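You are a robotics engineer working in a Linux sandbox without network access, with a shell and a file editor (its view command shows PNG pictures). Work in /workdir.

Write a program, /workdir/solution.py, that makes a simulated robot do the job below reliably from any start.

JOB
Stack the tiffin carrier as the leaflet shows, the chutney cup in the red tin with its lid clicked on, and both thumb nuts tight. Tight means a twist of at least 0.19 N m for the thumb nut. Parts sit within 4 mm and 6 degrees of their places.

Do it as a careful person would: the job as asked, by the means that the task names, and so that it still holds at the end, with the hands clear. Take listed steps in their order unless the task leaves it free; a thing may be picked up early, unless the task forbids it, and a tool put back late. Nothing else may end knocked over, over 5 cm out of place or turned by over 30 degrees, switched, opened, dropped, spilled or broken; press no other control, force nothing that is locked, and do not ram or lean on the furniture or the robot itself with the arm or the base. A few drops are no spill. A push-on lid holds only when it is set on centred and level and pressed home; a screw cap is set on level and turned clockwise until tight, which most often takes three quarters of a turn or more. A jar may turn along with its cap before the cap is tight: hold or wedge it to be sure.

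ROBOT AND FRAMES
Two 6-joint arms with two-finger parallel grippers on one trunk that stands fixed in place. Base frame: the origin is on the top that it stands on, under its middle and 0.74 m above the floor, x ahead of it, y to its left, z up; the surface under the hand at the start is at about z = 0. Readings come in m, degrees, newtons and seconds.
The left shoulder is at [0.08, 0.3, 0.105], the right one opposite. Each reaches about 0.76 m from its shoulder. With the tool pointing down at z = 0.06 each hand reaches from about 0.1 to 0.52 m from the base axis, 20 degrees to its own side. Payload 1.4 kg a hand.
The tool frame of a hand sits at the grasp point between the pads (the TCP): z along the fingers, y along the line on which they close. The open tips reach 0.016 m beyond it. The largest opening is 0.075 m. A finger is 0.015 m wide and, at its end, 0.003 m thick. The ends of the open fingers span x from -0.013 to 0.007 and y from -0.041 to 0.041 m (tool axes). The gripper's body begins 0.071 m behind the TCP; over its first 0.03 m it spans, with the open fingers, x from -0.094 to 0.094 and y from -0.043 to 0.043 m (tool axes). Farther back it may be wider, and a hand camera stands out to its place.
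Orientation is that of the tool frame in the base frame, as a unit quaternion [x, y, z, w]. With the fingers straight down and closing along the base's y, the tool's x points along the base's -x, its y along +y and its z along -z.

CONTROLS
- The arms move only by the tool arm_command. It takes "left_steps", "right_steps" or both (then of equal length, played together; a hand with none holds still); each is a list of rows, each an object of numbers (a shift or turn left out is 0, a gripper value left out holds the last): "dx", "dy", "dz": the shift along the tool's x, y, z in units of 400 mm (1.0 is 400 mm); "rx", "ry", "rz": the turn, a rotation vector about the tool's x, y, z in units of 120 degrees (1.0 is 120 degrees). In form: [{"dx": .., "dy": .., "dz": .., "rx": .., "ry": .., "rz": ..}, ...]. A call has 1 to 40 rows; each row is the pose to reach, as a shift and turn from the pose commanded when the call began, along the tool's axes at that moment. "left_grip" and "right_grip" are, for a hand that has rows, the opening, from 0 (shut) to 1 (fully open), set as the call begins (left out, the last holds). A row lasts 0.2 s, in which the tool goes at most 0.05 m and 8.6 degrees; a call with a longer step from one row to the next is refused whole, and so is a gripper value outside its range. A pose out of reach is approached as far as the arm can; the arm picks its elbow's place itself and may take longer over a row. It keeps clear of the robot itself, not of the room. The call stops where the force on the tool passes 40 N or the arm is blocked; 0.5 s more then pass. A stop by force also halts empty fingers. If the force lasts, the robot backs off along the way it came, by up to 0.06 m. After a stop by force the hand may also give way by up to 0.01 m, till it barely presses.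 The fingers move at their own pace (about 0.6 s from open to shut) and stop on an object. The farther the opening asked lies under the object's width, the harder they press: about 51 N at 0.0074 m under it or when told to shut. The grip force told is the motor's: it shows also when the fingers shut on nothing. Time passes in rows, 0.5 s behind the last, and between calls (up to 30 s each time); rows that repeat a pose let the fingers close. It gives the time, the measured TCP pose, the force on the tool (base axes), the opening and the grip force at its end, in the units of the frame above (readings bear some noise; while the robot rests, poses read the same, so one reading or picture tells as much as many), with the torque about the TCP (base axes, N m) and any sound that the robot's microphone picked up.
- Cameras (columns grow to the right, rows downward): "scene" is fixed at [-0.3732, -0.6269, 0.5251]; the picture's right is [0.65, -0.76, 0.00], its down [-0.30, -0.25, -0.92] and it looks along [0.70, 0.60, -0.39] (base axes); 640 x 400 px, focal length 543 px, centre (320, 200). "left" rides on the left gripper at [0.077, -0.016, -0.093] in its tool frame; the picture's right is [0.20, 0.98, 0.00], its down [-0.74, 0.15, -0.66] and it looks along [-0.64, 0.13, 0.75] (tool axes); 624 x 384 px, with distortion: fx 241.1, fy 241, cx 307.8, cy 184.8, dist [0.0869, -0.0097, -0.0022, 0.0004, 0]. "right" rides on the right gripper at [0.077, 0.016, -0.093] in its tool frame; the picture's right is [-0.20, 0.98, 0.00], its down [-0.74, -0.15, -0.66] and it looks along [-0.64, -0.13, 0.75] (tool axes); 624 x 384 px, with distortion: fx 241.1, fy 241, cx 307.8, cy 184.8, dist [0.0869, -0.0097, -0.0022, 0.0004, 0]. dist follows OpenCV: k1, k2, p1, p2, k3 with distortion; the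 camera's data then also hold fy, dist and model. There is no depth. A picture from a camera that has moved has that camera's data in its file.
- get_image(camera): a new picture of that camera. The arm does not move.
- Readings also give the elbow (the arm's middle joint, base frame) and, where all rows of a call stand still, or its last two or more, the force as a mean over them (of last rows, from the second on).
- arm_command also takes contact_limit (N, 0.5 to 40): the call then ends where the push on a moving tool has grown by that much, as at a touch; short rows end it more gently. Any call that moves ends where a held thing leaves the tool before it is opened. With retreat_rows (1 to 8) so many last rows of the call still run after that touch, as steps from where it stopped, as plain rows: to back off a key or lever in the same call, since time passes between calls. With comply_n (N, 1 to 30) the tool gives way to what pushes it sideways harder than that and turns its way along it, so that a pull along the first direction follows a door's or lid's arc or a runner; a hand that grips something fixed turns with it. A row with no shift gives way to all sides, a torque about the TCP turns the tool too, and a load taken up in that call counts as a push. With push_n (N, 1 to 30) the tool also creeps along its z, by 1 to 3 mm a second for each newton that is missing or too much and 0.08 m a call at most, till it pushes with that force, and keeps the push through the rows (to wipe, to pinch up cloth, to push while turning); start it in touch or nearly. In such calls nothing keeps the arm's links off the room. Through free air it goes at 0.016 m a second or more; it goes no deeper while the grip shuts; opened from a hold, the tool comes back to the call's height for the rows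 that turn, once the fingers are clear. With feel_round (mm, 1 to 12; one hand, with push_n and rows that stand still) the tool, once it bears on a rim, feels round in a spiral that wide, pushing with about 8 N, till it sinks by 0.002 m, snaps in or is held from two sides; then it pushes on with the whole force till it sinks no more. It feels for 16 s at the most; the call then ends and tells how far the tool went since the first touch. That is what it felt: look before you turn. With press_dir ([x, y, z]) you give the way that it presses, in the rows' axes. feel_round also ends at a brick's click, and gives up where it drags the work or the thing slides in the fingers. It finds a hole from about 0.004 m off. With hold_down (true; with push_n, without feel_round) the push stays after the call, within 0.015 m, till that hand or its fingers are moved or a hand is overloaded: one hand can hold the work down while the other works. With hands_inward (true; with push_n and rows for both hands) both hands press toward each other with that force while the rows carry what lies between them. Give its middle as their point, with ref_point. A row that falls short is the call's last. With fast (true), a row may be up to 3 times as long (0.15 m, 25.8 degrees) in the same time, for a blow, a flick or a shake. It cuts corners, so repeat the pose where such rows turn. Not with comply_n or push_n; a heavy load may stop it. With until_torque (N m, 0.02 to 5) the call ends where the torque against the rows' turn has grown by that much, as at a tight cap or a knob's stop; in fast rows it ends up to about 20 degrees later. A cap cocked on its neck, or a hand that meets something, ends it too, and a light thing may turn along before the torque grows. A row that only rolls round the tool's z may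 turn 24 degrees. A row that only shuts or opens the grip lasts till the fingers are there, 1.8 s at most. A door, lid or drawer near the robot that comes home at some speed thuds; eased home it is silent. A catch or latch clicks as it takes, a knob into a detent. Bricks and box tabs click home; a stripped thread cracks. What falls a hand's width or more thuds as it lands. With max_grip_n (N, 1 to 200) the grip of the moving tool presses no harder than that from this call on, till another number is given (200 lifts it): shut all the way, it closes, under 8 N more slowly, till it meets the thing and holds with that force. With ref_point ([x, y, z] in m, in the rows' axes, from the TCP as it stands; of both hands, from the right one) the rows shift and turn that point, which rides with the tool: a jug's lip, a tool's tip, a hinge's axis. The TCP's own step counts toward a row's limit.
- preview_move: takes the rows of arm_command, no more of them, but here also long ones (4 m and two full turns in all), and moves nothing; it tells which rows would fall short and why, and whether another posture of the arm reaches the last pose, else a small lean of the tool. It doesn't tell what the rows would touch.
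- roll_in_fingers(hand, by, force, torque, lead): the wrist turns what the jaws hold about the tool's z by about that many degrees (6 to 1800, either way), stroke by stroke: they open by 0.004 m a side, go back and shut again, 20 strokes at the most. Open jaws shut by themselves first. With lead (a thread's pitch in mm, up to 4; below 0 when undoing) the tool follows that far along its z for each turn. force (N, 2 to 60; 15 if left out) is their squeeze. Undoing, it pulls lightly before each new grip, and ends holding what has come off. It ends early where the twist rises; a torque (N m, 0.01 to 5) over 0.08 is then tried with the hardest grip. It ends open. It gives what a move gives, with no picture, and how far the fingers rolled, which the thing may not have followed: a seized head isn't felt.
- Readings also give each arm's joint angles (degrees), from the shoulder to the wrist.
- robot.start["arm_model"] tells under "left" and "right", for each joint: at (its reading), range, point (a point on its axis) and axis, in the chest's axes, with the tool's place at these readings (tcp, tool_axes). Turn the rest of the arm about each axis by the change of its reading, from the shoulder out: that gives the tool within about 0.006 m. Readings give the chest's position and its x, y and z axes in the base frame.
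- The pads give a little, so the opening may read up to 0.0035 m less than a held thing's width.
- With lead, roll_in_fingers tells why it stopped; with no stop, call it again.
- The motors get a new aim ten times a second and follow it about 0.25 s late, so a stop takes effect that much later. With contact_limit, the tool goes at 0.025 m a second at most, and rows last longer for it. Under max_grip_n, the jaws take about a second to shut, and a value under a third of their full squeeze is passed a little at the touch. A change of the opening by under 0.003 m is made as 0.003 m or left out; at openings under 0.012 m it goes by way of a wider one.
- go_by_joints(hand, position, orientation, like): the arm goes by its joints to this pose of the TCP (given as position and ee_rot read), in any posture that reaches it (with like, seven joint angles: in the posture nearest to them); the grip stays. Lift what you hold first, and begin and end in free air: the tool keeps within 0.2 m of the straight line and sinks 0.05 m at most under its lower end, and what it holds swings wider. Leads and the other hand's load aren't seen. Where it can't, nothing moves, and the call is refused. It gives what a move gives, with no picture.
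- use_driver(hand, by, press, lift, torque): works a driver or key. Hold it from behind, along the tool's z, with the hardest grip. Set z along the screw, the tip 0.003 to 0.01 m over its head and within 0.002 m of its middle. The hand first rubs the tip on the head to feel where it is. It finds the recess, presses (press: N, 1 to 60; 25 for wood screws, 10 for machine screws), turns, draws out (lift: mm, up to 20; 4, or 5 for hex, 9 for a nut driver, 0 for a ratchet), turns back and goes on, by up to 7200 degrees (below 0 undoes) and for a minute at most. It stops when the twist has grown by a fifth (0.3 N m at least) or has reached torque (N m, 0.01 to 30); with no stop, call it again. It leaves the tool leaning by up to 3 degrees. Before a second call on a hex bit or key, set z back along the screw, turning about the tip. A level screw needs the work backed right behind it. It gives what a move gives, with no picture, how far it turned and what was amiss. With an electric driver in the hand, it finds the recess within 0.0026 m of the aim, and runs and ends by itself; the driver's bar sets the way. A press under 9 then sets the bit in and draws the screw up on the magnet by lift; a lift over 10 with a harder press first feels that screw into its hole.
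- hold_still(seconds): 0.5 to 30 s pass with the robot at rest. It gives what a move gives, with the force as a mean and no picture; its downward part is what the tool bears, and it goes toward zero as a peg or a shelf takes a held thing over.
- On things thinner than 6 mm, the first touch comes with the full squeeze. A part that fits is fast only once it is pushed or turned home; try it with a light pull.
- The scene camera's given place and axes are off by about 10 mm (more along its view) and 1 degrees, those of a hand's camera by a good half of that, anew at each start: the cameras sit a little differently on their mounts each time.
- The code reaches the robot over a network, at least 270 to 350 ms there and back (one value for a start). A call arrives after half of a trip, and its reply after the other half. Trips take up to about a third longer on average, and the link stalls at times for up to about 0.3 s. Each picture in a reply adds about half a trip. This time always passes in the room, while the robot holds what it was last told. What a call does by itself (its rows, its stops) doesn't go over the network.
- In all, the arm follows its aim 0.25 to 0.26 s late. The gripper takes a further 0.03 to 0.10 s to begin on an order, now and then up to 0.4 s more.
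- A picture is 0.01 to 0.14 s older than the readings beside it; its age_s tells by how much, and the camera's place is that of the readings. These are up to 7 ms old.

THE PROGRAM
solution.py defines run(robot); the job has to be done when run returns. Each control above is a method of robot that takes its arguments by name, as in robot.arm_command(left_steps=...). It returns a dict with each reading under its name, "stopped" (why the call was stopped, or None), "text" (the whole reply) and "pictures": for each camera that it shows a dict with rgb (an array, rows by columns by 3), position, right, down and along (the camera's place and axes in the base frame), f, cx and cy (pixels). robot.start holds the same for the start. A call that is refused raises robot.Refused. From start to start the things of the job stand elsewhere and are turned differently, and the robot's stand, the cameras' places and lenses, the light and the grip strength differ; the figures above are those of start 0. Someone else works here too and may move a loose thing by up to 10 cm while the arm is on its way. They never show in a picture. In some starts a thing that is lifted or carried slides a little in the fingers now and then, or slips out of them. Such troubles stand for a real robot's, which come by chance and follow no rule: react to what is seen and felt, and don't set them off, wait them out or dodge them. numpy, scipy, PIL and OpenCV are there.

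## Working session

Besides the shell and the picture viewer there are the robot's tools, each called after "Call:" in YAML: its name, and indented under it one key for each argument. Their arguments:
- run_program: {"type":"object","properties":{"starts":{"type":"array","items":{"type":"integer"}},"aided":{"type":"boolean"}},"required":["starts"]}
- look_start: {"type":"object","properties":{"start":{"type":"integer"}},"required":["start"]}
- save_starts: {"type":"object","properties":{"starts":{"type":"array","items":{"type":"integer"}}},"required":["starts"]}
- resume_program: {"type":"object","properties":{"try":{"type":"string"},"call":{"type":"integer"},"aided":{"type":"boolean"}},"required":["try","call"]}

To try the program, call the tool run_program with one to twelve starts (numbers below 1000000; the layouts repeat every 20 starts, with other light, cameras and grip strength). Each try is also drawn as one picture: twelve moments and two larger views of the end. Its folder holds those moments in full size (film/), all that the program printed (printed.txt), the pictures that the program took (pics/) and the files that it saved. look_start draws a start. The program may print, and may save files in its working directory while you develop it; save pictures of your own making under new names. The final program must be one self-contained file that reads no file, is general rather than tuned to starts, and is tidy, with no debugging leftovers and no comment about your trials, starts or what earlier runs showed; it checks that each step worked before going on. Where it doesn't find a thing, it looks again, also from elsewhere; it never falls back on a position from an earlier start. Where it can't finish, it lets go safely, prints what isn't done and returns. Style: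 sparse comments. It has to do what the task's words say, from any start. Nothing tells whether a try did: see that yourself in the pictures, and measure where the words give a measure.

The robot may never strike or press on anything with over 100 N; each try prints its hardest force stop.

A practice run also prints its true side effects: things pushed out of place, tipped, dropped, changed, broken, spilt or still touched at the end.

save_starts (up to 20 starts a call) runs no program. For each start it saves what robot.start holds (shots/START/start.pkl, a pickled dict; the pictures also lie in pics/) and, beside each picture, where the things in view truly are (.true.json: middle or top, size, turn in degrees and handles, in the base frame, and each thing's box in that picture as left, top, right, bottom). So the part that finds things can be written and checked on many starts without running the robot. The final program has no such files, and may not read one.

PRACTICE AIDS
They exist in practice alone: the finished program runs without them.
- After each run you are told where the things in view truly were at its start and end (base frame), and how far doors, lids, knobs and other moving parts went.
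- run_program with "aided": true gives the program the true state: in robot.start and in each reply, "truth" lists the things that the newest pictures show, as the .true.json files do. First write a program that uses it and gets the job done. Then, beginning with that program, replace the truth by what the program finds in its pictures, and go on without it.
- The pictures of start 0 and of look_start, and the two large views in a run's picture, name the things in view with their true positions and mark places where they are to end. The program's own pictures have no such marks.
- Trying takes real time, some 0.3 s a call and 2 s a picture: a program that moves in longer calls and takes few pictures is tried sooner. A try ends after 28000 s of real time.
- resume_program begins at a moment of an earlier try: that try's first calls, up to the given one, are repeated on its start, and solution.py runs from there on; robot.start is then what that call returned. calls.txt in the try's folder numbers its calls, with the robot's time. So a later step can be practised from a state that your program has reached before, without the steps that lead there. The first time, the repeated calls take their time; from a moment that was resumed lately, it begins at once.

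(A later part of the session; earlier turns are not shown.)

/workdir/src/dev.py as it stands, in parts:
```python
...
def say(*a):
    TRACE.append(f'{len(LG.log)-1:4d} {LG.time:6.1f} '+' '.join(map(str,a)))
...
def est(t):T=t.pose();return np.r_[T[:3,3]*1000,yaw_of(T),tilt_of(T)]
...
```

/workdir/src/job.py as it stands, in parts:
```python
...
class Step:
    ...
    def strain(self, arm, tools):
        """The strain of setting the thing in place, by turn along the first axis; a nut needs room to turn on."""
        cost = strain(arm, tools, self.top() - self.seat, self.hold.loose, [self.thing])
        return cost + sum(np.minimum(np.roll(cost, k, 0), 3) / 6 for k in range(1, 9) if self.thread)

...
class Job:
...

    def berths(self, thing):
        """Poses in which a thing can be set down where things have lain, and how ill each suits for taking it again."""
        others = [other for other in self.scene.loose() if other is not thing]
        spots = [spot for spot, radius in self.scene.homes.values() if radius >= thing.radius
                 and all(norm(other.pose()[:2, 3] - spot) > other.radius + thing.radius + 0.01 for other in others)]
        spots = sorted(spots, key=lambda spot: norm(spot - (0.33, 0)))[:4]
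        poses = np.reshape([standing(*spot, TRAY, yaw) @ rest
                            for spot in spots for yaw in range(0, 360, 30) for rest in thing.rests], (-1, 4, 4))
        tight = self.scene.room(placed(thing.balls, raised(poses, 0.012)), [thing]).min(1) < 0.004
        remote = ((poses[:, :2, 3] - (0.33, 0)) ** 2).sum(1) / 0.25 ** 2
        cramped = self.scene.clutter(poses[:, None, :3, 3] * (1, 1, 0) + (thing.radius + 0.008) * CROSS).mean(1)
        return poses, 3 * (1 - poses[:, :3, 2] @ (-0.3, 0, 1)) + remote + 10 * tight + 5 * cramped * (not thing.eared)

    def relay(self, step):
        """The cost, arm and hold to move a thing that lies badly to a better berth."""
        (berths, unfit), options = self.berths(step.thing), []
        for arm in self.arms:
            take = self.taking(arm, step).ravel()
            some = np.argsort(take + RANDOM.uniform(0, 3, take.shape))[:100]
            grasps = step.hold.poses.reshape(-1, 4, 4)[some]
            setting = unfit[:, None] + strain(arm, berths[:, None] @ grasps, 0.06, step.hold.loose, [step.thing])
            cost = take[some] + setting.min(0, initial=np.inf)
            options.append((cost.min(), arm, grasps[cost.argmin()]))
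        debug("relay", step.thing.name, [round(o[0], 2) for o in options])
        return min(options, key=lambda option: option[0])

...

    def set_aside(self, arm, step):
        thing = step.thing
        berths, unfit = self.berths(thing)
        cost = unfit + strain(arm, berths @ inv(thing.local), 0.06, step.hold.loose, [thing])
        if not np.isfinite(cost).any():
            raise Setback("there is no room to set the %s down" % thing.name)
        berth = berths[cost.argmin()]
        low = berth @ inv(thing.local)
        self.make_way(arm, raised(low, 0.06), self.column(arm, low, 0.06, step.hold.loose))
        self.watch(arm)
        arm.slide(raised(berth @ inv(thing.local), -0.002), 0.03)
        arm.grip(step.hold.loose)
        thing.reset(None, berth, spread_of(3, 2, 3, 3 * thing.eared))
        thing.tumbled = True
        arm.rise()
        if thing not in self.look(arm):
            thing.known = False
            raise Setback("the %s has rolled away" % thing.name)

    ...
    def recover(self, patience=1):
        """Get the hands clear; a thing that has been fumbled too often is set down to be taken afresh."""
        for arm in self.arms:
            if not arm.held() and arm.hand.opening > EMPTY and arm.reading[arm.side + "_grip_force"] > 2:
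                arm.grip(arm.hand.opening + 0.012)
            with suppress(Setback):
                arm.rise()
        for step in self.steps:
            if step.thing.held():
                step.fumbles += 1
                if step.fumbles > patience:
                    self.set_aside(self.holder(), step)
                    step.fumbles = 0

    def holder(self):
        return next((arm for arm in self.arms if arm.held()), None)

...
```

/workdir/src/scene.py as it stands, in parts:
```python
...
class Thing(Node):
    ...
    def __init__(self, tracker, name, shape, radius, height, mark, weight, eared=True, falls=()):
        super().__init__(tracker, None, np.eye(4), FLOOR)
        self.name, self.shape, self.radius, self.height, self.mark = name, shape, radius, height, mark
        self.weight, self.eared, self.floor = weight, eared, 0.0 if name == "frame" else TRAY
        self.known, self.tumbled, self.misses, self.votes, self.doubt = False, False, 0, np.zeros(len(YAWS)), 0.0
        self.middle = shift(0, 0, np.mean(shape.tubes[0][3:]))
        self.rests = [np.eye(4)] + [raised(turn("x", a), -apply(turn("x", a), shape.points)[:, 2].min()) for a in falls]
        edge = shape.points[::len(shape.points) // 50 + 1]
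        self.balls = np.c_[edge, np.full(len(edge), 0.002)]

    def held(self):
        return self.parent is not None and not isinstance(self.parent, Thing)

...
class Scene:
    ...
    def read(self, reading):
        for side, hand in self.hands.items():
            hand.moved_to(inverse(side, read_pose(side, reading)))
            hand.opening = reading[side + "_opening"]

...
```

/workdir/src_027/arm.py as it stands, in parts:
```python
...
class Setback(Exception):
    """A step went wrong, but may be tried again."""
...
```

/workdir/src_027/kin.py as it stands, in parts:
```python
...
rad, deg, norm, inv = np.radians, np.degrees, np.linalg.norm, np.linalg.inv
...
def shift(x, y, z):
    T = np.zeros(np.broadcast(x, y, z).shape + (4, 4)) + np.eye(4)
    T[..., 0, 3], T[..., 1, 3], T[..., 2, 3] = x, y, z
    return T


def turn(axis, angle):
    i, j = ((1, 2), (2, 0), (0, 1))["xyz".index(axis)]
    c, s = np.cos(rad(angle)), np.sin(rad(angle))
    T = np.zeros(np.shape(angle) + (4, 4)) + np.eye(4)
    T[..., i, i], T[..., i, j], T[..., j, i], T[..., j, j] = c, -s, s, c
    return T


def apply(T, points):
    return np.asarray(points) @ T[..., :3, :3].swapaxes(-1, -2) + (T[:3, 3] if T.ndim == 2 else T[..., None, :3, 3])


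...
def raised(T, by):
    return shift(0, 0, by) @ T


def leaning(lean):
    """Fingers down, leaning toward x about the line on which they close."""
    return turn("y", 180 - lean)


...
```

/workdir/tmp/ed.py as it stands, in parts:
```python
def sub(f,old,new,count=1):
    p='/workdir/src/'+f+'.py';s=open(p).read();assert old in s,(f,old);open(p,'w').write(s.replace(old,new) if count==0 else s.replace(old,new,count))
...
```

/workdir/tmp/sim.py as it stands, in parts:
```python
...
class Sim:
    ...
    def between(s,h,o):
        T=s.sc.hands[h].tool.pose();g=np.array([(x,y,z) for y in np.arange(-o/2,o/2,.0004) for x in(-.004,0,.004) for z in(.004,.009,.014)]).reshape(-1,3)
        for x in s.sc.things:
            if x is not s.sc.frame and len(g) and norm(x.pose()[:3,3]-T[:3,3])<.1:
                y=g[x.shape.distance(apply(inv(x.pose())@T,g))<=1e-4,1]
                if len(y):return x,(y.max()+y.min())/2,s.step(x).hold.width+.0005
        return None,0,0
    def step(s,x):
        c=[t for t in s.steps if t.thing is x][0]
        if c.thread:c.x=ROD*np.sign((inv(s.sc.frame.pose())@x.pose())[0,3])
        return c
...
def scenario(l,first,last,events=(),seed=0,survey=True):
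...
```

```bash
cd /workdir; cat tmp/ed.py; sed -n 1,60p tmp/sim.py | head -5; grep -n "def \|argv" tmp/sim.py | head -60; cat final.py; grep -n "def leaning" -A8 src/kin.py; grep -n "def standing" -A4 src/kin.py; grep -n "def raised" -A4 src/kin.py
```

```text
def sub(f,old,new,count=1):
    p='/workdir/src/'+f+'.py';s=open(p).read();assert old in s,(f,old);open(p,'w').write(s.replace(old,new) if count==0 else s.replace(old,new,count))
def between(f,a,b,new):
    p='/workdir/src/'+f+'.py';s=open(p).read();i=s.index(a);j=s.index(b,i+1) if b else len(s);open(p,'w').write(s[:i]+new+s[j:])
# own kinematic toy world with ray-cast pictures: closed-loop test of control flow. sim.py layout first_step last_step [event...]
exec(open('tmp/lib.py').read());use('kin','shapes','things','picture','track','scene','arm','plan','job','dev')
LAY=pickle.load(open('tmp/layouts.pkl','rb'));PROBE=0;CAP=1e9
COL={'green':(60,150,70),'blue':(50,90,200),'yellow':(220,190,40),'red':(200,45,40),'orange':(235,130,30),'brass':(190,160,60),'steel':(170,172,175),None:(45,45,48)}
def cast(shape,o,d):
5:def cast(shape,o,d):
7:    def put(tt,ok,n):
24:    def __init__(s,l,seed=0):
39:    def get_image(s,camera):
52:    def truth(s):return[dict(name='thumb nut' if 'nut' in x.name else x.name,centre=x.pose()[:3,3],foot_top_z=(x.pose()[2,3],0),yaw=yaw_of(x.pose()),tilt=round(tilt_of(x.pose()))) for x in s.sc.things]
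53:    def go_by_joints(s,hand,**k):s.aim[hand]=read_pose(hand,s.r);return dict(s.r,time_s=s.t)
54:    def between(s,h,o):
61:    def step(s,x):
65:    def land(s,x):
71:    def arm_command(s,**k):
105:def drop(after,rest=0,dx=.03,dy=.03,yaw=40,z=TRAY,tilt=0):
106:    def e(s,h):
114:def move(name,dx,dy,yaw=0,near=.16):
115:    def e(s,h):
119:def creep(dx,dy,total):
121:    def e(s,h):
126:def snapshot(tag):say('SNAP',tag)
127:def scenario(l,first,last,events=(),seed=0,survey=True):
150:    for a in sys.argv[1:]:eval('scenario('+a+')')
# builds the final solution from src/, without the development hooks
import ast,re,sys,collections
names='kin shapes things picture track scene arm plan job'.split()
text=''.join(open(f'/workdir/src/{n}.py').read() for n in names)
text='\n'.join(l for l in text.split('\n') if not l.strip().startswith('debug('))
head='''"""Stacks a tiffin carrier and tightens its thumb nuts.

Models of the parts are fitted to the edges in the hand cameras' pictures, and one filter keeps their poses together
with the errors of the arms. Each part is taken, lined up under the eyes of both hands, set down and checked.
"""

'''
text=head+text.rstrip('\n')+'\n\n\ndef run(robot):\n    Job(robot).run()\n'
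tree=ast.parse(text);assert 'debug' not in text
open(sys.argv[1] if len(sys.argv)>1 else '/workdir/solution.py','w').write(text)
loads=collections.Counter(n.id for n in ast.walk(tree) if isinstance(n,ast.Name) and isinstance(n.ctx,ast.Load))
attrs=collections.Counter(n.attr for n in ast.walk(tree) if isinstance(n,ast.Attribute) and isinstance(n.ctx,ast.Load))
for n in ast.walk(tree):
    if isinstance(n,(ast.FunctionDef,ast.ClassDef)) and not loads[n.name] and not attrs[n.name] and not n.name.startswith('__'):print('unused def',n.name)
    if isinstance(n,ast.Attribute) and isinstance(n.ctx,ast.Store) and not attrs[n.attr]:print('unused attr',n.attr,n.lineno)
    if isinstance(n,ast.Name) and isinstance(n.ctx,ast.Store) and not loads[n.id] and n.id!='_':print('unused name',n.id,n.lineno)
    if isinstance(n,ast.FunctionDef):
        used={m.id for m in ast.walk(n) if isinstance(m,ast.Name) and isinstance(m.ctx,ast.Load)}
        for m in ast.walk(n):
            if isinstance(m,ast.Name) and isinstance(m.ctx,ast.Store) and m.id not in used and m.id!='_':print('unused local',n.name,m.id)
        for a in n.args.args:
            if a.arg not in used and a.arg!='self':print('unused arg',n.name,a.arg)
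    if isinstance(n,(ast.Import,ast.ImportFrom)):
        for a in n.names:
            if not loads[a.asname or a.name]:print('unused import',a.name)
L=text.split('\n');print(len(L),'lines; over 130:',sum(len(l)>130 for l in L),'over 120:',sum(len(l)>120 for l in L),'max',max(map(len,L)))
99:def leaning(lean):
100-    """Fingers down, leaning toward x about the line on which they close."""
101-    return turn("y", 180 - lean)
102-
103-
104-# ---------------------------------------------------------------- arm kinematics
105-
106-UPPER_ARM, FOREARM, WRIST = 0.264, (-0.06, 0.0, 0.245), 0.074
107-WRIST_TO_TCP = np.array([0.044, 0.0, 0.166])
87:def standing(x, y, z, yaw=0.0):
88-    return shift(x, y, z) @ turn("z", yaw)
89-
90-
91-def unit(v):
95:def raised(T, by):
96-    return shift(0, 0, by) @ T
97-
98-
99-def leaning(lean):
```

```bash
cd /workdir; cp -r src src_031; python - <<'E'
exec(open('tmp/ed.py').read())
sub('scene','''        self.rests = [np.eye(4)] + [raised(turn("x", a), -apply(turn("x", a), shape.points)[:, 2].min()) for a in falls]
''','''        self.rests = [np.eye(4)] + [self.grounded(turn("x", a)) for a in falls]
''')
sub('scene','''    def held(self):
        return self.parent is not None''','''    def grounded(self, T):
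        """The pose T, moved straight up or down until the thing touches the plane z = 0."""
        return raised(T, -apply(T, self.shape.points)[:, 2].min())

    def held(self):
        return self.parent is not None''')
sub('job','''    def berths(self, thing):
''','''    def berths(self, thing, rests):
''')
sub('job','''                            for spot in spots for yaw in range(0, 360, 30) for rest in thing.rests], (-1, 4, 4))''','''                            for spot in spots for yaw in range(0, 360, 30) for rest in rests], (-1, 4, 4))''')
sub('job','''        (berths, unfit), options = self.berths(step.thing), []''','''        (berths, unfit), options = self.berths(step.thing, step.thing.rests), []''')
between('job','''    def set_aside(self, arm, step):''','''        berth = berths[cost.argmin()]''','''    def set_aside(self, arm, step):
        """Set the thing down in a berth; if it can't be stood there as it is held, it is laid there aslant."""
        thing = step.thing
        slants = [shift(*-(T @ thing.middle)[:3, 3]) @ T for T in leaning(np.arange(-45, 46, 15.0)) @ thing.local]
        for rests in (thing.rests, [raised(thing.grounded(T), z) for T in slants for z in (0.003, 0.012)]):
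            berths, unfit = self.berths(thing, rests)
            cost = unfit + strain(arm, berths @ inv(thing.local), 0.06, step.hold.loose, [thing])
            if np.isfinite(cost).any():
                break
        else:
            raise Setback("there is no room to set the %s down" % thing.name)
''')
sub('job','''                if step.fumbles > patience:
                    self.set_aside(self.holder(), step)
                    step.fumbles = 0
''','''                if step.fumbles > patience:
                    step.fumbles = 0
                    self.set_aside(self.holder(), step)
''')
E
sed -n 105,152p tmp/sim.py; tail -n 30 runs/031_start18/trace.txt | cut -c1-200
```

```text
def drop(after,rest=0,dx=.03,dy=.03,yaw=40,z=TRAY,tilt=0):
    def e(s,h):
        x=s.held.get(h)
        if x and x.held() and s.since>=after:
            del s.held[h];s.r[h+'_opening']=0;s.r[h+'_grip_force']=20;s.stop='the held thing left the tool'
            if rest is None:s.land(x)
            else:x.reset(None,standing(*(x.pose()[:2,3]+(dx,dy)),z,yaw)@turn('x',tilt)@x.rests[rest],FLOOR)
            say('SIM dropped',x.name,est(x));return True
    return e
def move(name,dx,dy,yaw=0,near=.16):
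    def e(s,h):
        x=next(t for t in s.sc.things if t.name==name)
        if JOB.scene.homes and norm((s.sc.hands[h].tool.pose()-x.pose())[:2,3])<near:x.local=shift(dx,dy,0)@x.local@turn('z',yaw);say('SIM moved',name,est(x));return True
    return e
def creep(dx,dy,total):
    n=[0]
    def e(s,h):
        if s.sc.nuts[0].parent is s.sc.frame and s.sc.nuts[0].local[2,3]<.2086 and h=='left':
            s.sc.frame.local=shift(dx,dy,0)@s.sc.frame.local;n[0]+=1
            return n[0]>=total
    return e
def snapshot(tag):say('SNAP',tag)
def scenario(l,first,last,events=(),seed=0,survey=True):
    global LG,JOB,ARMS
    TRACE.clear();FITS.clear();DOTS.clear();t0=time.time();S=Sim(l,seed);ARMS={h:Arm(S,S.sc,h) for h in SIDES};LG=Logger(S);JOB=job=Job(LG)
    for st,mine in list(zip(S.steps,job.steps))[:first]:
        st.thing.reset(st.base,shift(st.x,0,st.seat),FLOOR);mine.thing.reset(mine.base,shift(st.x,0,st.seat),spread_of(1,.7,.7,1));mine.thing.known=True;mine.thing.votes[0]=99
    if first:job.scene.frame.reset(None,S.sc.frame.pose(),spread_of(2,.3,.4,2));job.scene.frame.known=True;job.scene.frame.votes[0]=99
    try:
        if first:
            for t,m in zip(S.sc.things,job.scene.things):
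                if not m.known:m.reset(None,t.pose(),spread_of(2,1,.4,2));m.known=True;m.votes[0]=99
            for a in job.arms:a.play(line(a.q,a.rest,.03),WIDEST);job.look(a,job.scene.loose());a.grip(0);job.look(a,job.scene.loose())
            job.scene.fence()
        else:job.survey()
        S.events=list(events)
        for st in job.steps[first:last]:say('SNAP',st.thing.name);job.persist(job.put,st)
        if last>10:job.persist(job.fasten,job.steps[-2:])
        job.persist(job.withdraw)
    except Exception:print('  !',repr(sys.exception()),[f'{f.name}:{f.lineno}' for f in traceback.extract_tb(sys.exception().__traceback__)[1:]])
    import re
    notes=[re.sub(r'\[ +','[',re.sub(' +',' ',x.split(None,2)[2]))[:90] for x in TRACE if any(w in x for w in('setback','SIM','refound','relay')) and 'bump' not in x]
    print(f'L{l} {first}-{last} sim {S.t:.0f}s cpu {time.time()-t0:.0f}s bump {getattr(S,"bumps",0)*1000:.0f} nuts',[round(max(.202-n.local[2,3],0)*2160,2) for n in S.sc.nuts if n.parent],'placed',[int(S.step(st.thing).seated()) for st in S.steps[first:last]],*['\n     '+n for n in notes[:14]],flush=True)
    d=f'runs/999_start{seed}';os.makedirs(d,exist_ok=True);os.chdir(d);LG.save();os.chdir('/workdir')
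if __name__=='__main__':
    for a in sys.argv[1:]:eval('scenario('+a+')')
 366 1084.7 lifted left first thumb nut off [-0.3 -0.3  0.1  0.3  0.8  0. ] lean 160 open 25.1 [ 325.3   14.7  103.4 -100.   178.3] [325, 14, 88, 103, -53, 180]
 366 1084.7 note meeting [0.4 0.1 0.2] 88 45
 367 1092.1   play r [-40. -25.  85.  82.  -0.  -0.] err [-0.11 -0.04  0.3   0.05 -0.22  0.01] s [0 0 0 0 0 0] mm [-0.2  0.5 -1.5] bias [0. 0. 0. 0. 0. 0.]
 368 1100.1   play l [-12.   6. 139. -55.  43. -67.] err [-0.08  0.21  0.06 -0.04 -0.08  0.36] s [0 0 0 0 0 0] mm [ 0.1 -0.4 -2. ] bias [0. 0. 0. 0. 0. 0.]
 369 1100.1 note flip first thumb nut 0.816 0.0 0.0 [436, 66, 156, 188, 16, 100] 99
 371 1109.5   play r [ 20.  27.  81.  44. -53.  99.] err [ 0.03 -0.28 -0.23 -0.51  0.34  0.39] s [0 0 0 0 0 0] mm [1.8 0.5 3.4] bias [0. 0. 0. 0. 0. 0.]
 372 1109.5 note flip first thumb nut 0.633 0.01 0.01 [436, 67, 156, 188, 17, 100] 100
 373 1109.5 note flip first thumb nut 0.817 0.0 0.01 [436, 67, 156, 188, 17, 100] 99
 374 1114.9   play r [ 23.  29.  83.  38. -51. 103.] err [ 0.13 -0.16  0.66 -0.72 -0.09  0.36] s [0 0 0 0 0 0] mm [-1.1  0.8 -1.2] bias [0. 0. 0. 0. 0. 0.]
 375 1114.9 note flip first thumb nut 0.654 0.0 0.01 [436, 67, 156, 188, 17, 100] 100
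 376 1114.9 note flip first thumb nut 0.797 0.0 0.01 [436, 67, 156, 188, 17, 100] 100
 377 1118.6   play r [ 26.  31.  84.  31. -50. 107.] err [-0.05  0.05  0.15 -0.01  0.   -0.06] s [0 0 0 0 0 0] mm [-0.1 -0.5 -1.4] bias [-0.09  0.11 -0.46  0.5   0.07 -0.25]
 378 1120.0   play r [ 26.  31.  83.  32. -50. 107.] err [-0.09 -0.13  0.02  0.39  0.05  0.03] s [0 0 0 0 0 0] mm [-0.2 -1.   0.3] bias [-0.09  0.11 -0.46  0.5   0.07 -0.25]
 378 1120.0 grasp right first thumb nut off [-0.4 -0.5 -0.6  0.1 -0.   0.2] lean 45 open 41.9 [434.4  74.8 170.    9.2  99.6] [436, 67, 156, 188, 17, 100]
 381 1125.3   play l [ -4.  -2. 147. -55.  51. -67.] err [-0.23  0.06 -0.22  0.13 -0.31  0.28] s [0 0 0 0 0 0] mm [ 1.  -1.   0.4] bias [0. 0. 0. 0. 0. 0.]
 382 1125.3 note flip first thumb nut 0.592 -0.052 -0.042 [434, 67, 155, 188, 16, 100] 101
 382 1125.3 lifted right first thumb nut off [ 0.1  0.8 -0.1  1.3 -0.2 -0.9] lean 45 open 25.7 [434.   74.1 170.1   7.2 100.5] [434, 67, 155, 188, 16, 100]
 383 1125.3 note flip first thumb nut 0.593 -0.057 -0.099 [434, 67, 156, 188, 16, 100] 101
 383 1125.3 note GOT first thumb nut [434.   74.  170.4   7.  100.6] [434, 67, 156, 188, 16, 100]
 384 1128.7   play r [ 25.  30.  78.  39. -50. 107.] err [-0.08  0.32 -0.34  0.58 -0.   -0.01] s [0 0 0 0 0 0] mm [ 0.6 -0.5 -1.6] bias [-0.04  0.19 -0.48  0.23  0.03 -0.24]
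 385 1137.5   play l [ 40. -25.  85.  82.   0.   0.] err [ 0.33 -0.01  0.29 -0.12  0.32  0.28] s [0 0 0 0 0 0] mm [-0.1  0.5 -1.2] bias [0. 0. 0. 0. 0. 0.]
 387 1149.1   play r [ 64.  19.  92.  59.  -2. -78.] err [-0.05  0.14 -0.08  0.06 -0.39  0.03] s [0 0 0 0 0 0] mm [-0.7  0.4 -0.8] bias [0. 0. 0. 0. 0. 0.]
 388 1149.1 note flip first thumb nut 0.568 -0.089 -0.188 [264, 38, 55, 91, -159, 42] 42
 389 1153.2   play r [ 63.  23. 102.  46.  -2. -78.] err [-0.06 -0.5  -0.15  0.31  0.02 -0.09] s [0 0 0 0 0 0] mm [0.6 0.1 3.8] bias [0. 0. 0. 0. 0. 0.]
 391 1156.4   play r [ 64.  19. 100.  51.  -2. -78.] err [ 0.03 -0.    0.32 -0.09 -0.17  0.04] s [0 0 0 0 0 0] mm [-1.2 -0.9 -1.6] bias [0. 0. 0. 0. 0. 0.]
 392 1158.3   play r [ 64.  18.  94.  59.  -2. -78.] err [-0.13 -0.13 -0.03  0.38 -0.   -0.24] s [0 0 0 0 0 0] mm [ 0.2 -1.6  0.8] bias [0. 0. 0. 0. 0. 0.]
 393 1158.3   miss right first thumb nut n=48 q=0.43 s=4
 393 1158.3 setback the first thumb nut has rolled away
 394 1160.7   play l [ 40. -25.  85.  82.   0.   0.] err [ 0.36 -0.19  0.11 -0.36  0.49  0.44] s [0 0 0 0 0 0] mm [0.4 0.6 0.8] bias [0. 0. 0. 0. 0. 0.]
 396 1173.8   play r [-40. -25.  85.  82.  -0.  -0.] err [-0.31 -0.17  0.42  0.05  1.04 -0.24] s [0 0 0 0 0 0] mm [-3.6 -2.6 -1.7] bias [0. 0. 0. 0. 0. 0.]
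```

```bash
cd /workdir; export OMP_NUM_THREADS=1; cat > tmp/sa.py <<'E'
src=open('tmp/sim.py').read().replace("if __name__=='__main__':","if 0:")
exec(src)
old=Job.bring;n=[0]
def bring(self,arm,step):
    if n[0]<1:
        n[0]+=1;keep=step.thing.rests;step.thing.rests=[]
        try:self.set_aside(arm,step)
        finally:
            step.thing.rests=keep;say('SIM aside',est(step.thing))
        raise Setback('test')
    return old(self,arm,step)
Job.bring=bring
l,a=map(int,sys.argv[1:3]);scenario(l,a,a+1)
E
(timeout 500 python tmp/sa.py 6 5 > tmp/sa1.txt 2>&1 &) ; timeout 500 python tmp/sa.py 19 8; sleep 5; cat tmp/sa1.txt
```

```text
Setback: test.
L19 8-9 sim 163s cpu 32s bump 0 nuts [0] placed [1] 
     SIM landed first thumb nut [324.1 15.3 4. -89.8 0. ] 
     SIM aside [318.8 16.3 9.9 -89.9 2.1] 
     setback test
```

```bash
cd /workdir; export OMP_NUM_THREADS=1; sleep 20; cat tmp/sa1.txt; timeout 500 python tmp/sa.py 14 1; python final.py; cp solution.py final_032.py; cp -r src src_032
```

```text
Setback: the cup lid has rolled away.
L6 5-6 sim 180s cpu 45s bump 0 nuts [] placed [1] 
     SIM landed cup lid [386.4 185.2 4. -37.7 0. ] 
     SIM aside [386.1 184.4 22.5 -37.7 14.9] 
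     setback the cup lid has rolled away 
     refound cup lid [385.8 184.7 4.1 0. 0.1] [386, 185, 4, 0, -38, 0]
Setback: test.
L14 1-2 sim 158s cpu 34s bump 0 nuts [] placed [1] 
     SIM landed blue tin [298. 218.7 4. -82.4 0. ] 
     SIM aside [297.1 219.3 5.1 -82.7 0.3] 
     setback test
2498 lines; over 130: 0 over 120: 0 max 120
```

Call:
run_program:
  starts: [1018,1019,1034,1002]

```text
start 1018: the program ran to its end; ended at 1685 s after 685 calls; force stops 0; side effects: none; picture: runs/032_start1018/film.png
truly, at the start (base frame, m): tiffin frame middle [0.274, -0.127, 0.106], turned 3.0 degrees; green tiffin tin middle [0.394, -0.532, 0.028], turned -88.0 degrees; blue tiffin tin middle [0.248, 0.17, 0.028], turned -95.0 degrees; yellow tiffin tin middle [0.234, -0.319, 0.029], turned 65.0 degrees; red tiffin tin middle [0.392, 0.17, 0.028], turned -84.0 degrees; chutney cup middle [0.445, 0.037, 0.016], turned 3.0 degrees; tiffin lid middle [0.408, -0.315, 0.017], turned -3.0 degrees; tiffin handle middle [0.309, -0.502, 0.025], turned -92.0 degrees; chutney cup lid middle [0.335, 0.035, 0.009], turned -90.0 degrees; thumb nut middle [0.27, 0.035, 0.011], turned -90.0 degrees; thumb nut middle [0.212, 0.008, 0.011], turned -73.0 degrees; large tiffin tray middle [0.325, -0.44, 0.006], turned -92.0 degrees; small tiffin tray middle [0.32, 0.125, 0.006], turned -90.0 degrees; tiffin leaflet middle [0.59, 0.17, 0.133], turned -90.0 degrees
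truly, at the end (base frame, m): tiffin frame middle [0.262, -0.128, 0.106], turned 3.0 degrees; green tiffin tin middle [0.264, -0.127, 0.029], turned 3.0 degrees; yellow tiffin tin middle [0.264, -0.128, 0.113], turned 3.0 degrees; red tiffin tin middle [0.264, -0.127, 0.155], turned -177.0 degrees; tiffin lid middle [0.264, -0.127, 0.186], turned 3.0 degrees; tiffin handle middle [0.261, -0.129, 0.218], turned 3.0 degrees; thumb nut middle [0.197, -0.132, 0.209], turned -19.0 degrees; thumb nut middle [0.328, -0.124, 0.209], turned -157.0 degrees; large tiffin tray middle [0.325, -0.44, 0.006], turned -92.0 degrees; small tiffin tray middle [0.32, 0.125, 0.006], turned -90.0 degrees
Setback: the handle has been moved.
The carrier is stacked, the cup's lid has clicked, and the nuts took 0.29 and 0.32 N m.

start 1019: the program ran to its end; ended at 1709 s after 703 calls; force stops 0; side effects: none; picture: runs/032_start1019/film.png
truly, at the start (base frame, m): tiffin frame middle [0.288, -0.115, 0.106], turned 175.0 degrees; green tiffin tin middle [0.459, -0.505, 0.028], turned -78.0 degrees; blue tiffin tin middle [0.298, 0.17, 0.028], turned -95.0 degrees; yellow tiffin tin middle [0.268, -0.327, 0.029], turned -118.0 degrees; red tiffin tin middle [0.442, 0.17, 0.028], turned -84.0 degrees; chutney cup middle [0.465, 0.035, 0.016], turned -90.0 degrees; tiffin lid middle [0.435, -0.329, 0.017], turned -86.0 degrees; tiffin handle middle [0.306, -0.527, 0.025], turned -83.0 degrees; chutney cup lid middle [0.385, 0.035, 0.009], turned -90.0 degrees; thumb nut middle [0.322, 0.015, 0.011], turned -118.0 degrees; thumb nut middle [0.253, 0.015, 0.011], turned 90.0 degrees; large tiffin tray middle [0.376, -0.426, 0.006], turned -82.0 degrees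; small tiffin tray middle [0.37, 0.125, 0.006], turned -90.0 degrees; tiffin leaflet middle [0.645, 0.173, 0.133], turned -91.0 degrees; roti cloth middle [0.206, 0.581, 0.013], its own corners [[0.13, 0.586, 0.001], [0.206, 0.628, 0.001], [0.332, 0.632, 0.001], [0.219, 0.53, 0.001]], 30% lying open
truly, at the end (base frame, m): tiffin frame middle [0.276, -0.114, 0.106], turned 175.0 degrees; green tiffin tin middle [0.276, -0.113, 0.029], turned -5.0 degrees; blue tiffin tin middle [0.278, -0.115, 0.071], turned 175.0 degrees; yellow tiffin tin middle [0.277, -0.114, 0.113], turned 175.0 degrees; red tiffin tin middle [0.277, -0.114, 0.155], turned 175.0 degrees; tiffin lid middle [0.277, -0.114, 0.186], turned -5.0 degrees; tiffin handle middle [0.277, -0.115, 0.218], turned -5.0 degrees; thumb nut middle [0.21, -0.109, 0.209], turned -135.0 degrees; thumb nut middle [0.342, -0.12, 0.209], turned 87.0 degrees; roti cloth middle [0.206, 0.581, 0.013], its own corners [[0.13, 0.586, 0.001], [0.206, 0.628, 0.001], [0.332, 0.632, 0.001], [0.219, 0.53, 0.001]], 30% lying open; large tiffin tray middle [0.376, -0.426, 0.006], turned -82.0 degrees
Setback: the green tin has been moved.
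Setback: it slipped out of the fingers.
The carrier is stacked, the cup's lid has clicked, and the nuts took 0.48 and 0.32 N m.

start 1034: the program ran to its end; ended at 2230 s after 1032 calls; force stops 0; side effects: none; picture: runs/032_start1034/film.png
truly, at the start (base frame, m): tiffin frame middle [0.423, -0.084, 0.106], turned 159.0 degrees; green tiffin tin middle [0.442, -0.47, 0.028], turned -86.0 degrees; blue tiffin tin middle [0.298, 0.22, 0.028], turned -95.0 degrees; yellow tiffin tin middle [0.298, -0.292, 0.028], turned -93.0 degrees; red tiffin tin middle [0.442, 0.22, 0.028], turned -84.0 degrees; chutney cup middle [0.487, 0.092, 0.016], turned 52.0 degrees; tiffin lid middle [0.442, -0.292, 0.017], turned -94.0 degrees; tiffin handle middle [0.298, -0.47, 0.025], turned -82.0 degrees; chutney cup lid middle [0.385, 0.085, 0.009], turned -90.0 degrees; thumb nut middle [0.32, 0.085, 0.011], turned -90.0 degrees; thumb nut middle [0.263, 0.085, 0.011], turned -90.0 degrees; large tiffin tray middle [0.37, -0.38, 0.006], turned -90.0 degrees; small tiffin tray middle [0.37, 0.175, 0.006], turned -90.0 degrees; tiffin leaflet middle [0.648, 0.266, 0.133], turned -90.0 degrees; roti cloth middle [0.206, 0.631, 0.013], its own corners [[0.13, 0.636, 0.001], [0.206, 0.678, 0.001], [0.332, 0.682, 0.001], [0.219, 0.58, 0.001]], 30% lying open
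truly, at the end (base frame, m): tiffin frame middle [0.452, -0.088, 0.106], turned -172.0 degrees; green tiffin tin middle [0.453, -0.086, 0.029], turned 8.0 degrees; blue tiffin tin middle [0.451, -0.088, 0.071], turned -172.0 degrees; yellow tiffin tin middle [0.452, -0.087, 0.113], turned 8.0 degrees; red tiffin tin middle [0.452, -0.087, 0.155], turned 8.0 degrees; tiffin lid middle [0.452, -0.086, 0.186], turned 8.0 degrees; tiffin handle middle [0.451, -0.087, 0.218], turned 8.0 degrees; thumb nut middle [0.387, -0.097, 0.209], turned -64.0 degrees; thumb nut middle [0.517, -0.078, 0.209], turned -166.0 degrees; large tiffin tray middle [0.37, -0.38, 0.006], turned -90.0 degrees; roti cloth middle [0.206, 0.631, 0.013], its own corners [[0.13, 0.636, 0.001], [0.206, 0.678, 0.001], [0.332, 0.682, 0.001], [0.219, 0.58, 0.001]], 30% lying open; small tiffin tray middle [0.37, 0.175, 0.006], turned -90.0 degrees
Setback: the second thumb nut doesn't go in.
Setback: out of the right arm's reach.
The carrier is stacked, the cup's lid has clicked, and the nuts took 0.43 and 0.49 N m.

start 1002: the program ran to its end; ended at 1570 s after 657 calls; force stops 0; side effects: none; picture: runs/032_start1002/film.png
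truly, at the start (base frame, m): tiffin frame middle [0.407, 0.02, 0.106], turned -110.0 degrees; green tiffin tin middle [0.442, -0.37, 0.028], turned -86.0 degrees; blue tiffin tin middle [0.298, 0.32, 0.028], turned -95.0 degrees; yellow tiffin tin middle [0.298, -0.192, 0.028], turned -93.0 degrees; red tiffin tin middle [0.442, 0.32, 0.028], turned -84.0 degrees; chutney cup middle [0.478, 0.192, 0.016], turned -63.0 degrees; tiffin lid middle [0.442, -0.192, 0.017], turned -94.0 degrees; tiffin handle middle [0.298, -0.37, 0.025], turned -82.0 degrees; chutney cup lid middle [0.385, 0.185, 0.009], turned -90.0 degrees; thumb nut middle [0.284, 0.207, 0.011], turned -80.0 degrees; thumb nut middle [0.24, 0.162, 0.011], turned -81.0 degrees; small tiffin tray middle [0.37, 0.275, 0.006], turned -90.0 degrees; large tiffin tray middle [0.37, -0.28, 0.006], turned -90.0 degrees; tiffin leaflet middle [0.64, 0.29, 0.133], turned -90.0 degrees
truly, at the end (base frame, m): tiffin frame middle [0.409, 0.011, 0.106], turned -107.0 degrees; green tiffin tin middle [0.409, 0.012, 0.029], turned -108.0 degrees; blue tiffin tin middle [0.409, 0.011, 0.071], turned -107.0 degrees; yellow tiffin tin middle [0.409, 0.012, 0.113], turned -107.0 degrees; red tiffin tin middle [0.41, 0.012, 0.155], turned -107.0 degrees; tiffin lid middle [0.408, 0.012, 0.186], turned -108.0 degrees; tiffin handle middle [0.408, 0.013, 0.218], turned 73.0 degrees; thumb nut middle [0.389, -0.052, 0.209], turned -58.0 degrees; thumb nut middle [0.428, 0.074, 0.209], turned 142.0 degrees; small tiffin tray middle [0.37, 0.273, 0.006], turned -90.0 degrees; large tiffin tray middle [0.37, -0.28, 0.006], turned -90.0 degrees; roti cloth middle [0.206, 0.731, 0.013], its own corners [[0.13, 0.736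, 0.001], [0.206, 0.778, 0.001], [0.332, 0.782, 0.001], [0.219, 0.68, 0.001]], 30% lying open
Setback: the hand can't get to the second thumb nut.
Setback: the hand can't get to the second thumb nut.
The carrier is stacked, the cup's lid has clicked, and the nuts took 0.34 and 0.44 N m.
```

```bash
cd /workdir; ls runs/032_start1034; cat runs/032_start1034/printed.txt; sed -n 1,3p runs/032_start1034/calls.txt; tail -n 3 runs/032_start1034/calls.txt; ls -la --time-style=full-iso runs/032_start*/film.png; ls runs/032_start1034/pics | wc -l
```

```text
calls.txt
film
film.png
pics
printed.txt
solution.py
Setback: the second thumb nut doesn't go in.
Setback: out of the right arm's reach.
The carrier is stacked, the cup's lid has clicked, and the nuts took 0.43 and 0.49 N m.
1 3.2 s arm_command
2 6.5 s arm_command
3 8.8 s arm_command
1030 2215.4 s arm_command
1031 2223.3 s arm_command
1032 2229.8 s arm_command
-rw-r--r-- 1 agent agent 1431910 1970-01-01 00:00:00.000000000 +0000 runs/032_start1002/film.png
-rw-r--r-- 1 agent agent 1350075 1970-01-01 00:00:00.000000000 +0000 runs/032_start1018/film.png
-rw-r--r-- 1 agent agent 1424150 1970-01-01 00:00:00.000000000 +0000 runs/032_start1019/film.png
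-rw-r--r-- 1 agent agent 1402924 1970-01-01 00:00:00.000000000 +0000 runs/032_start1034/film.png
830
```

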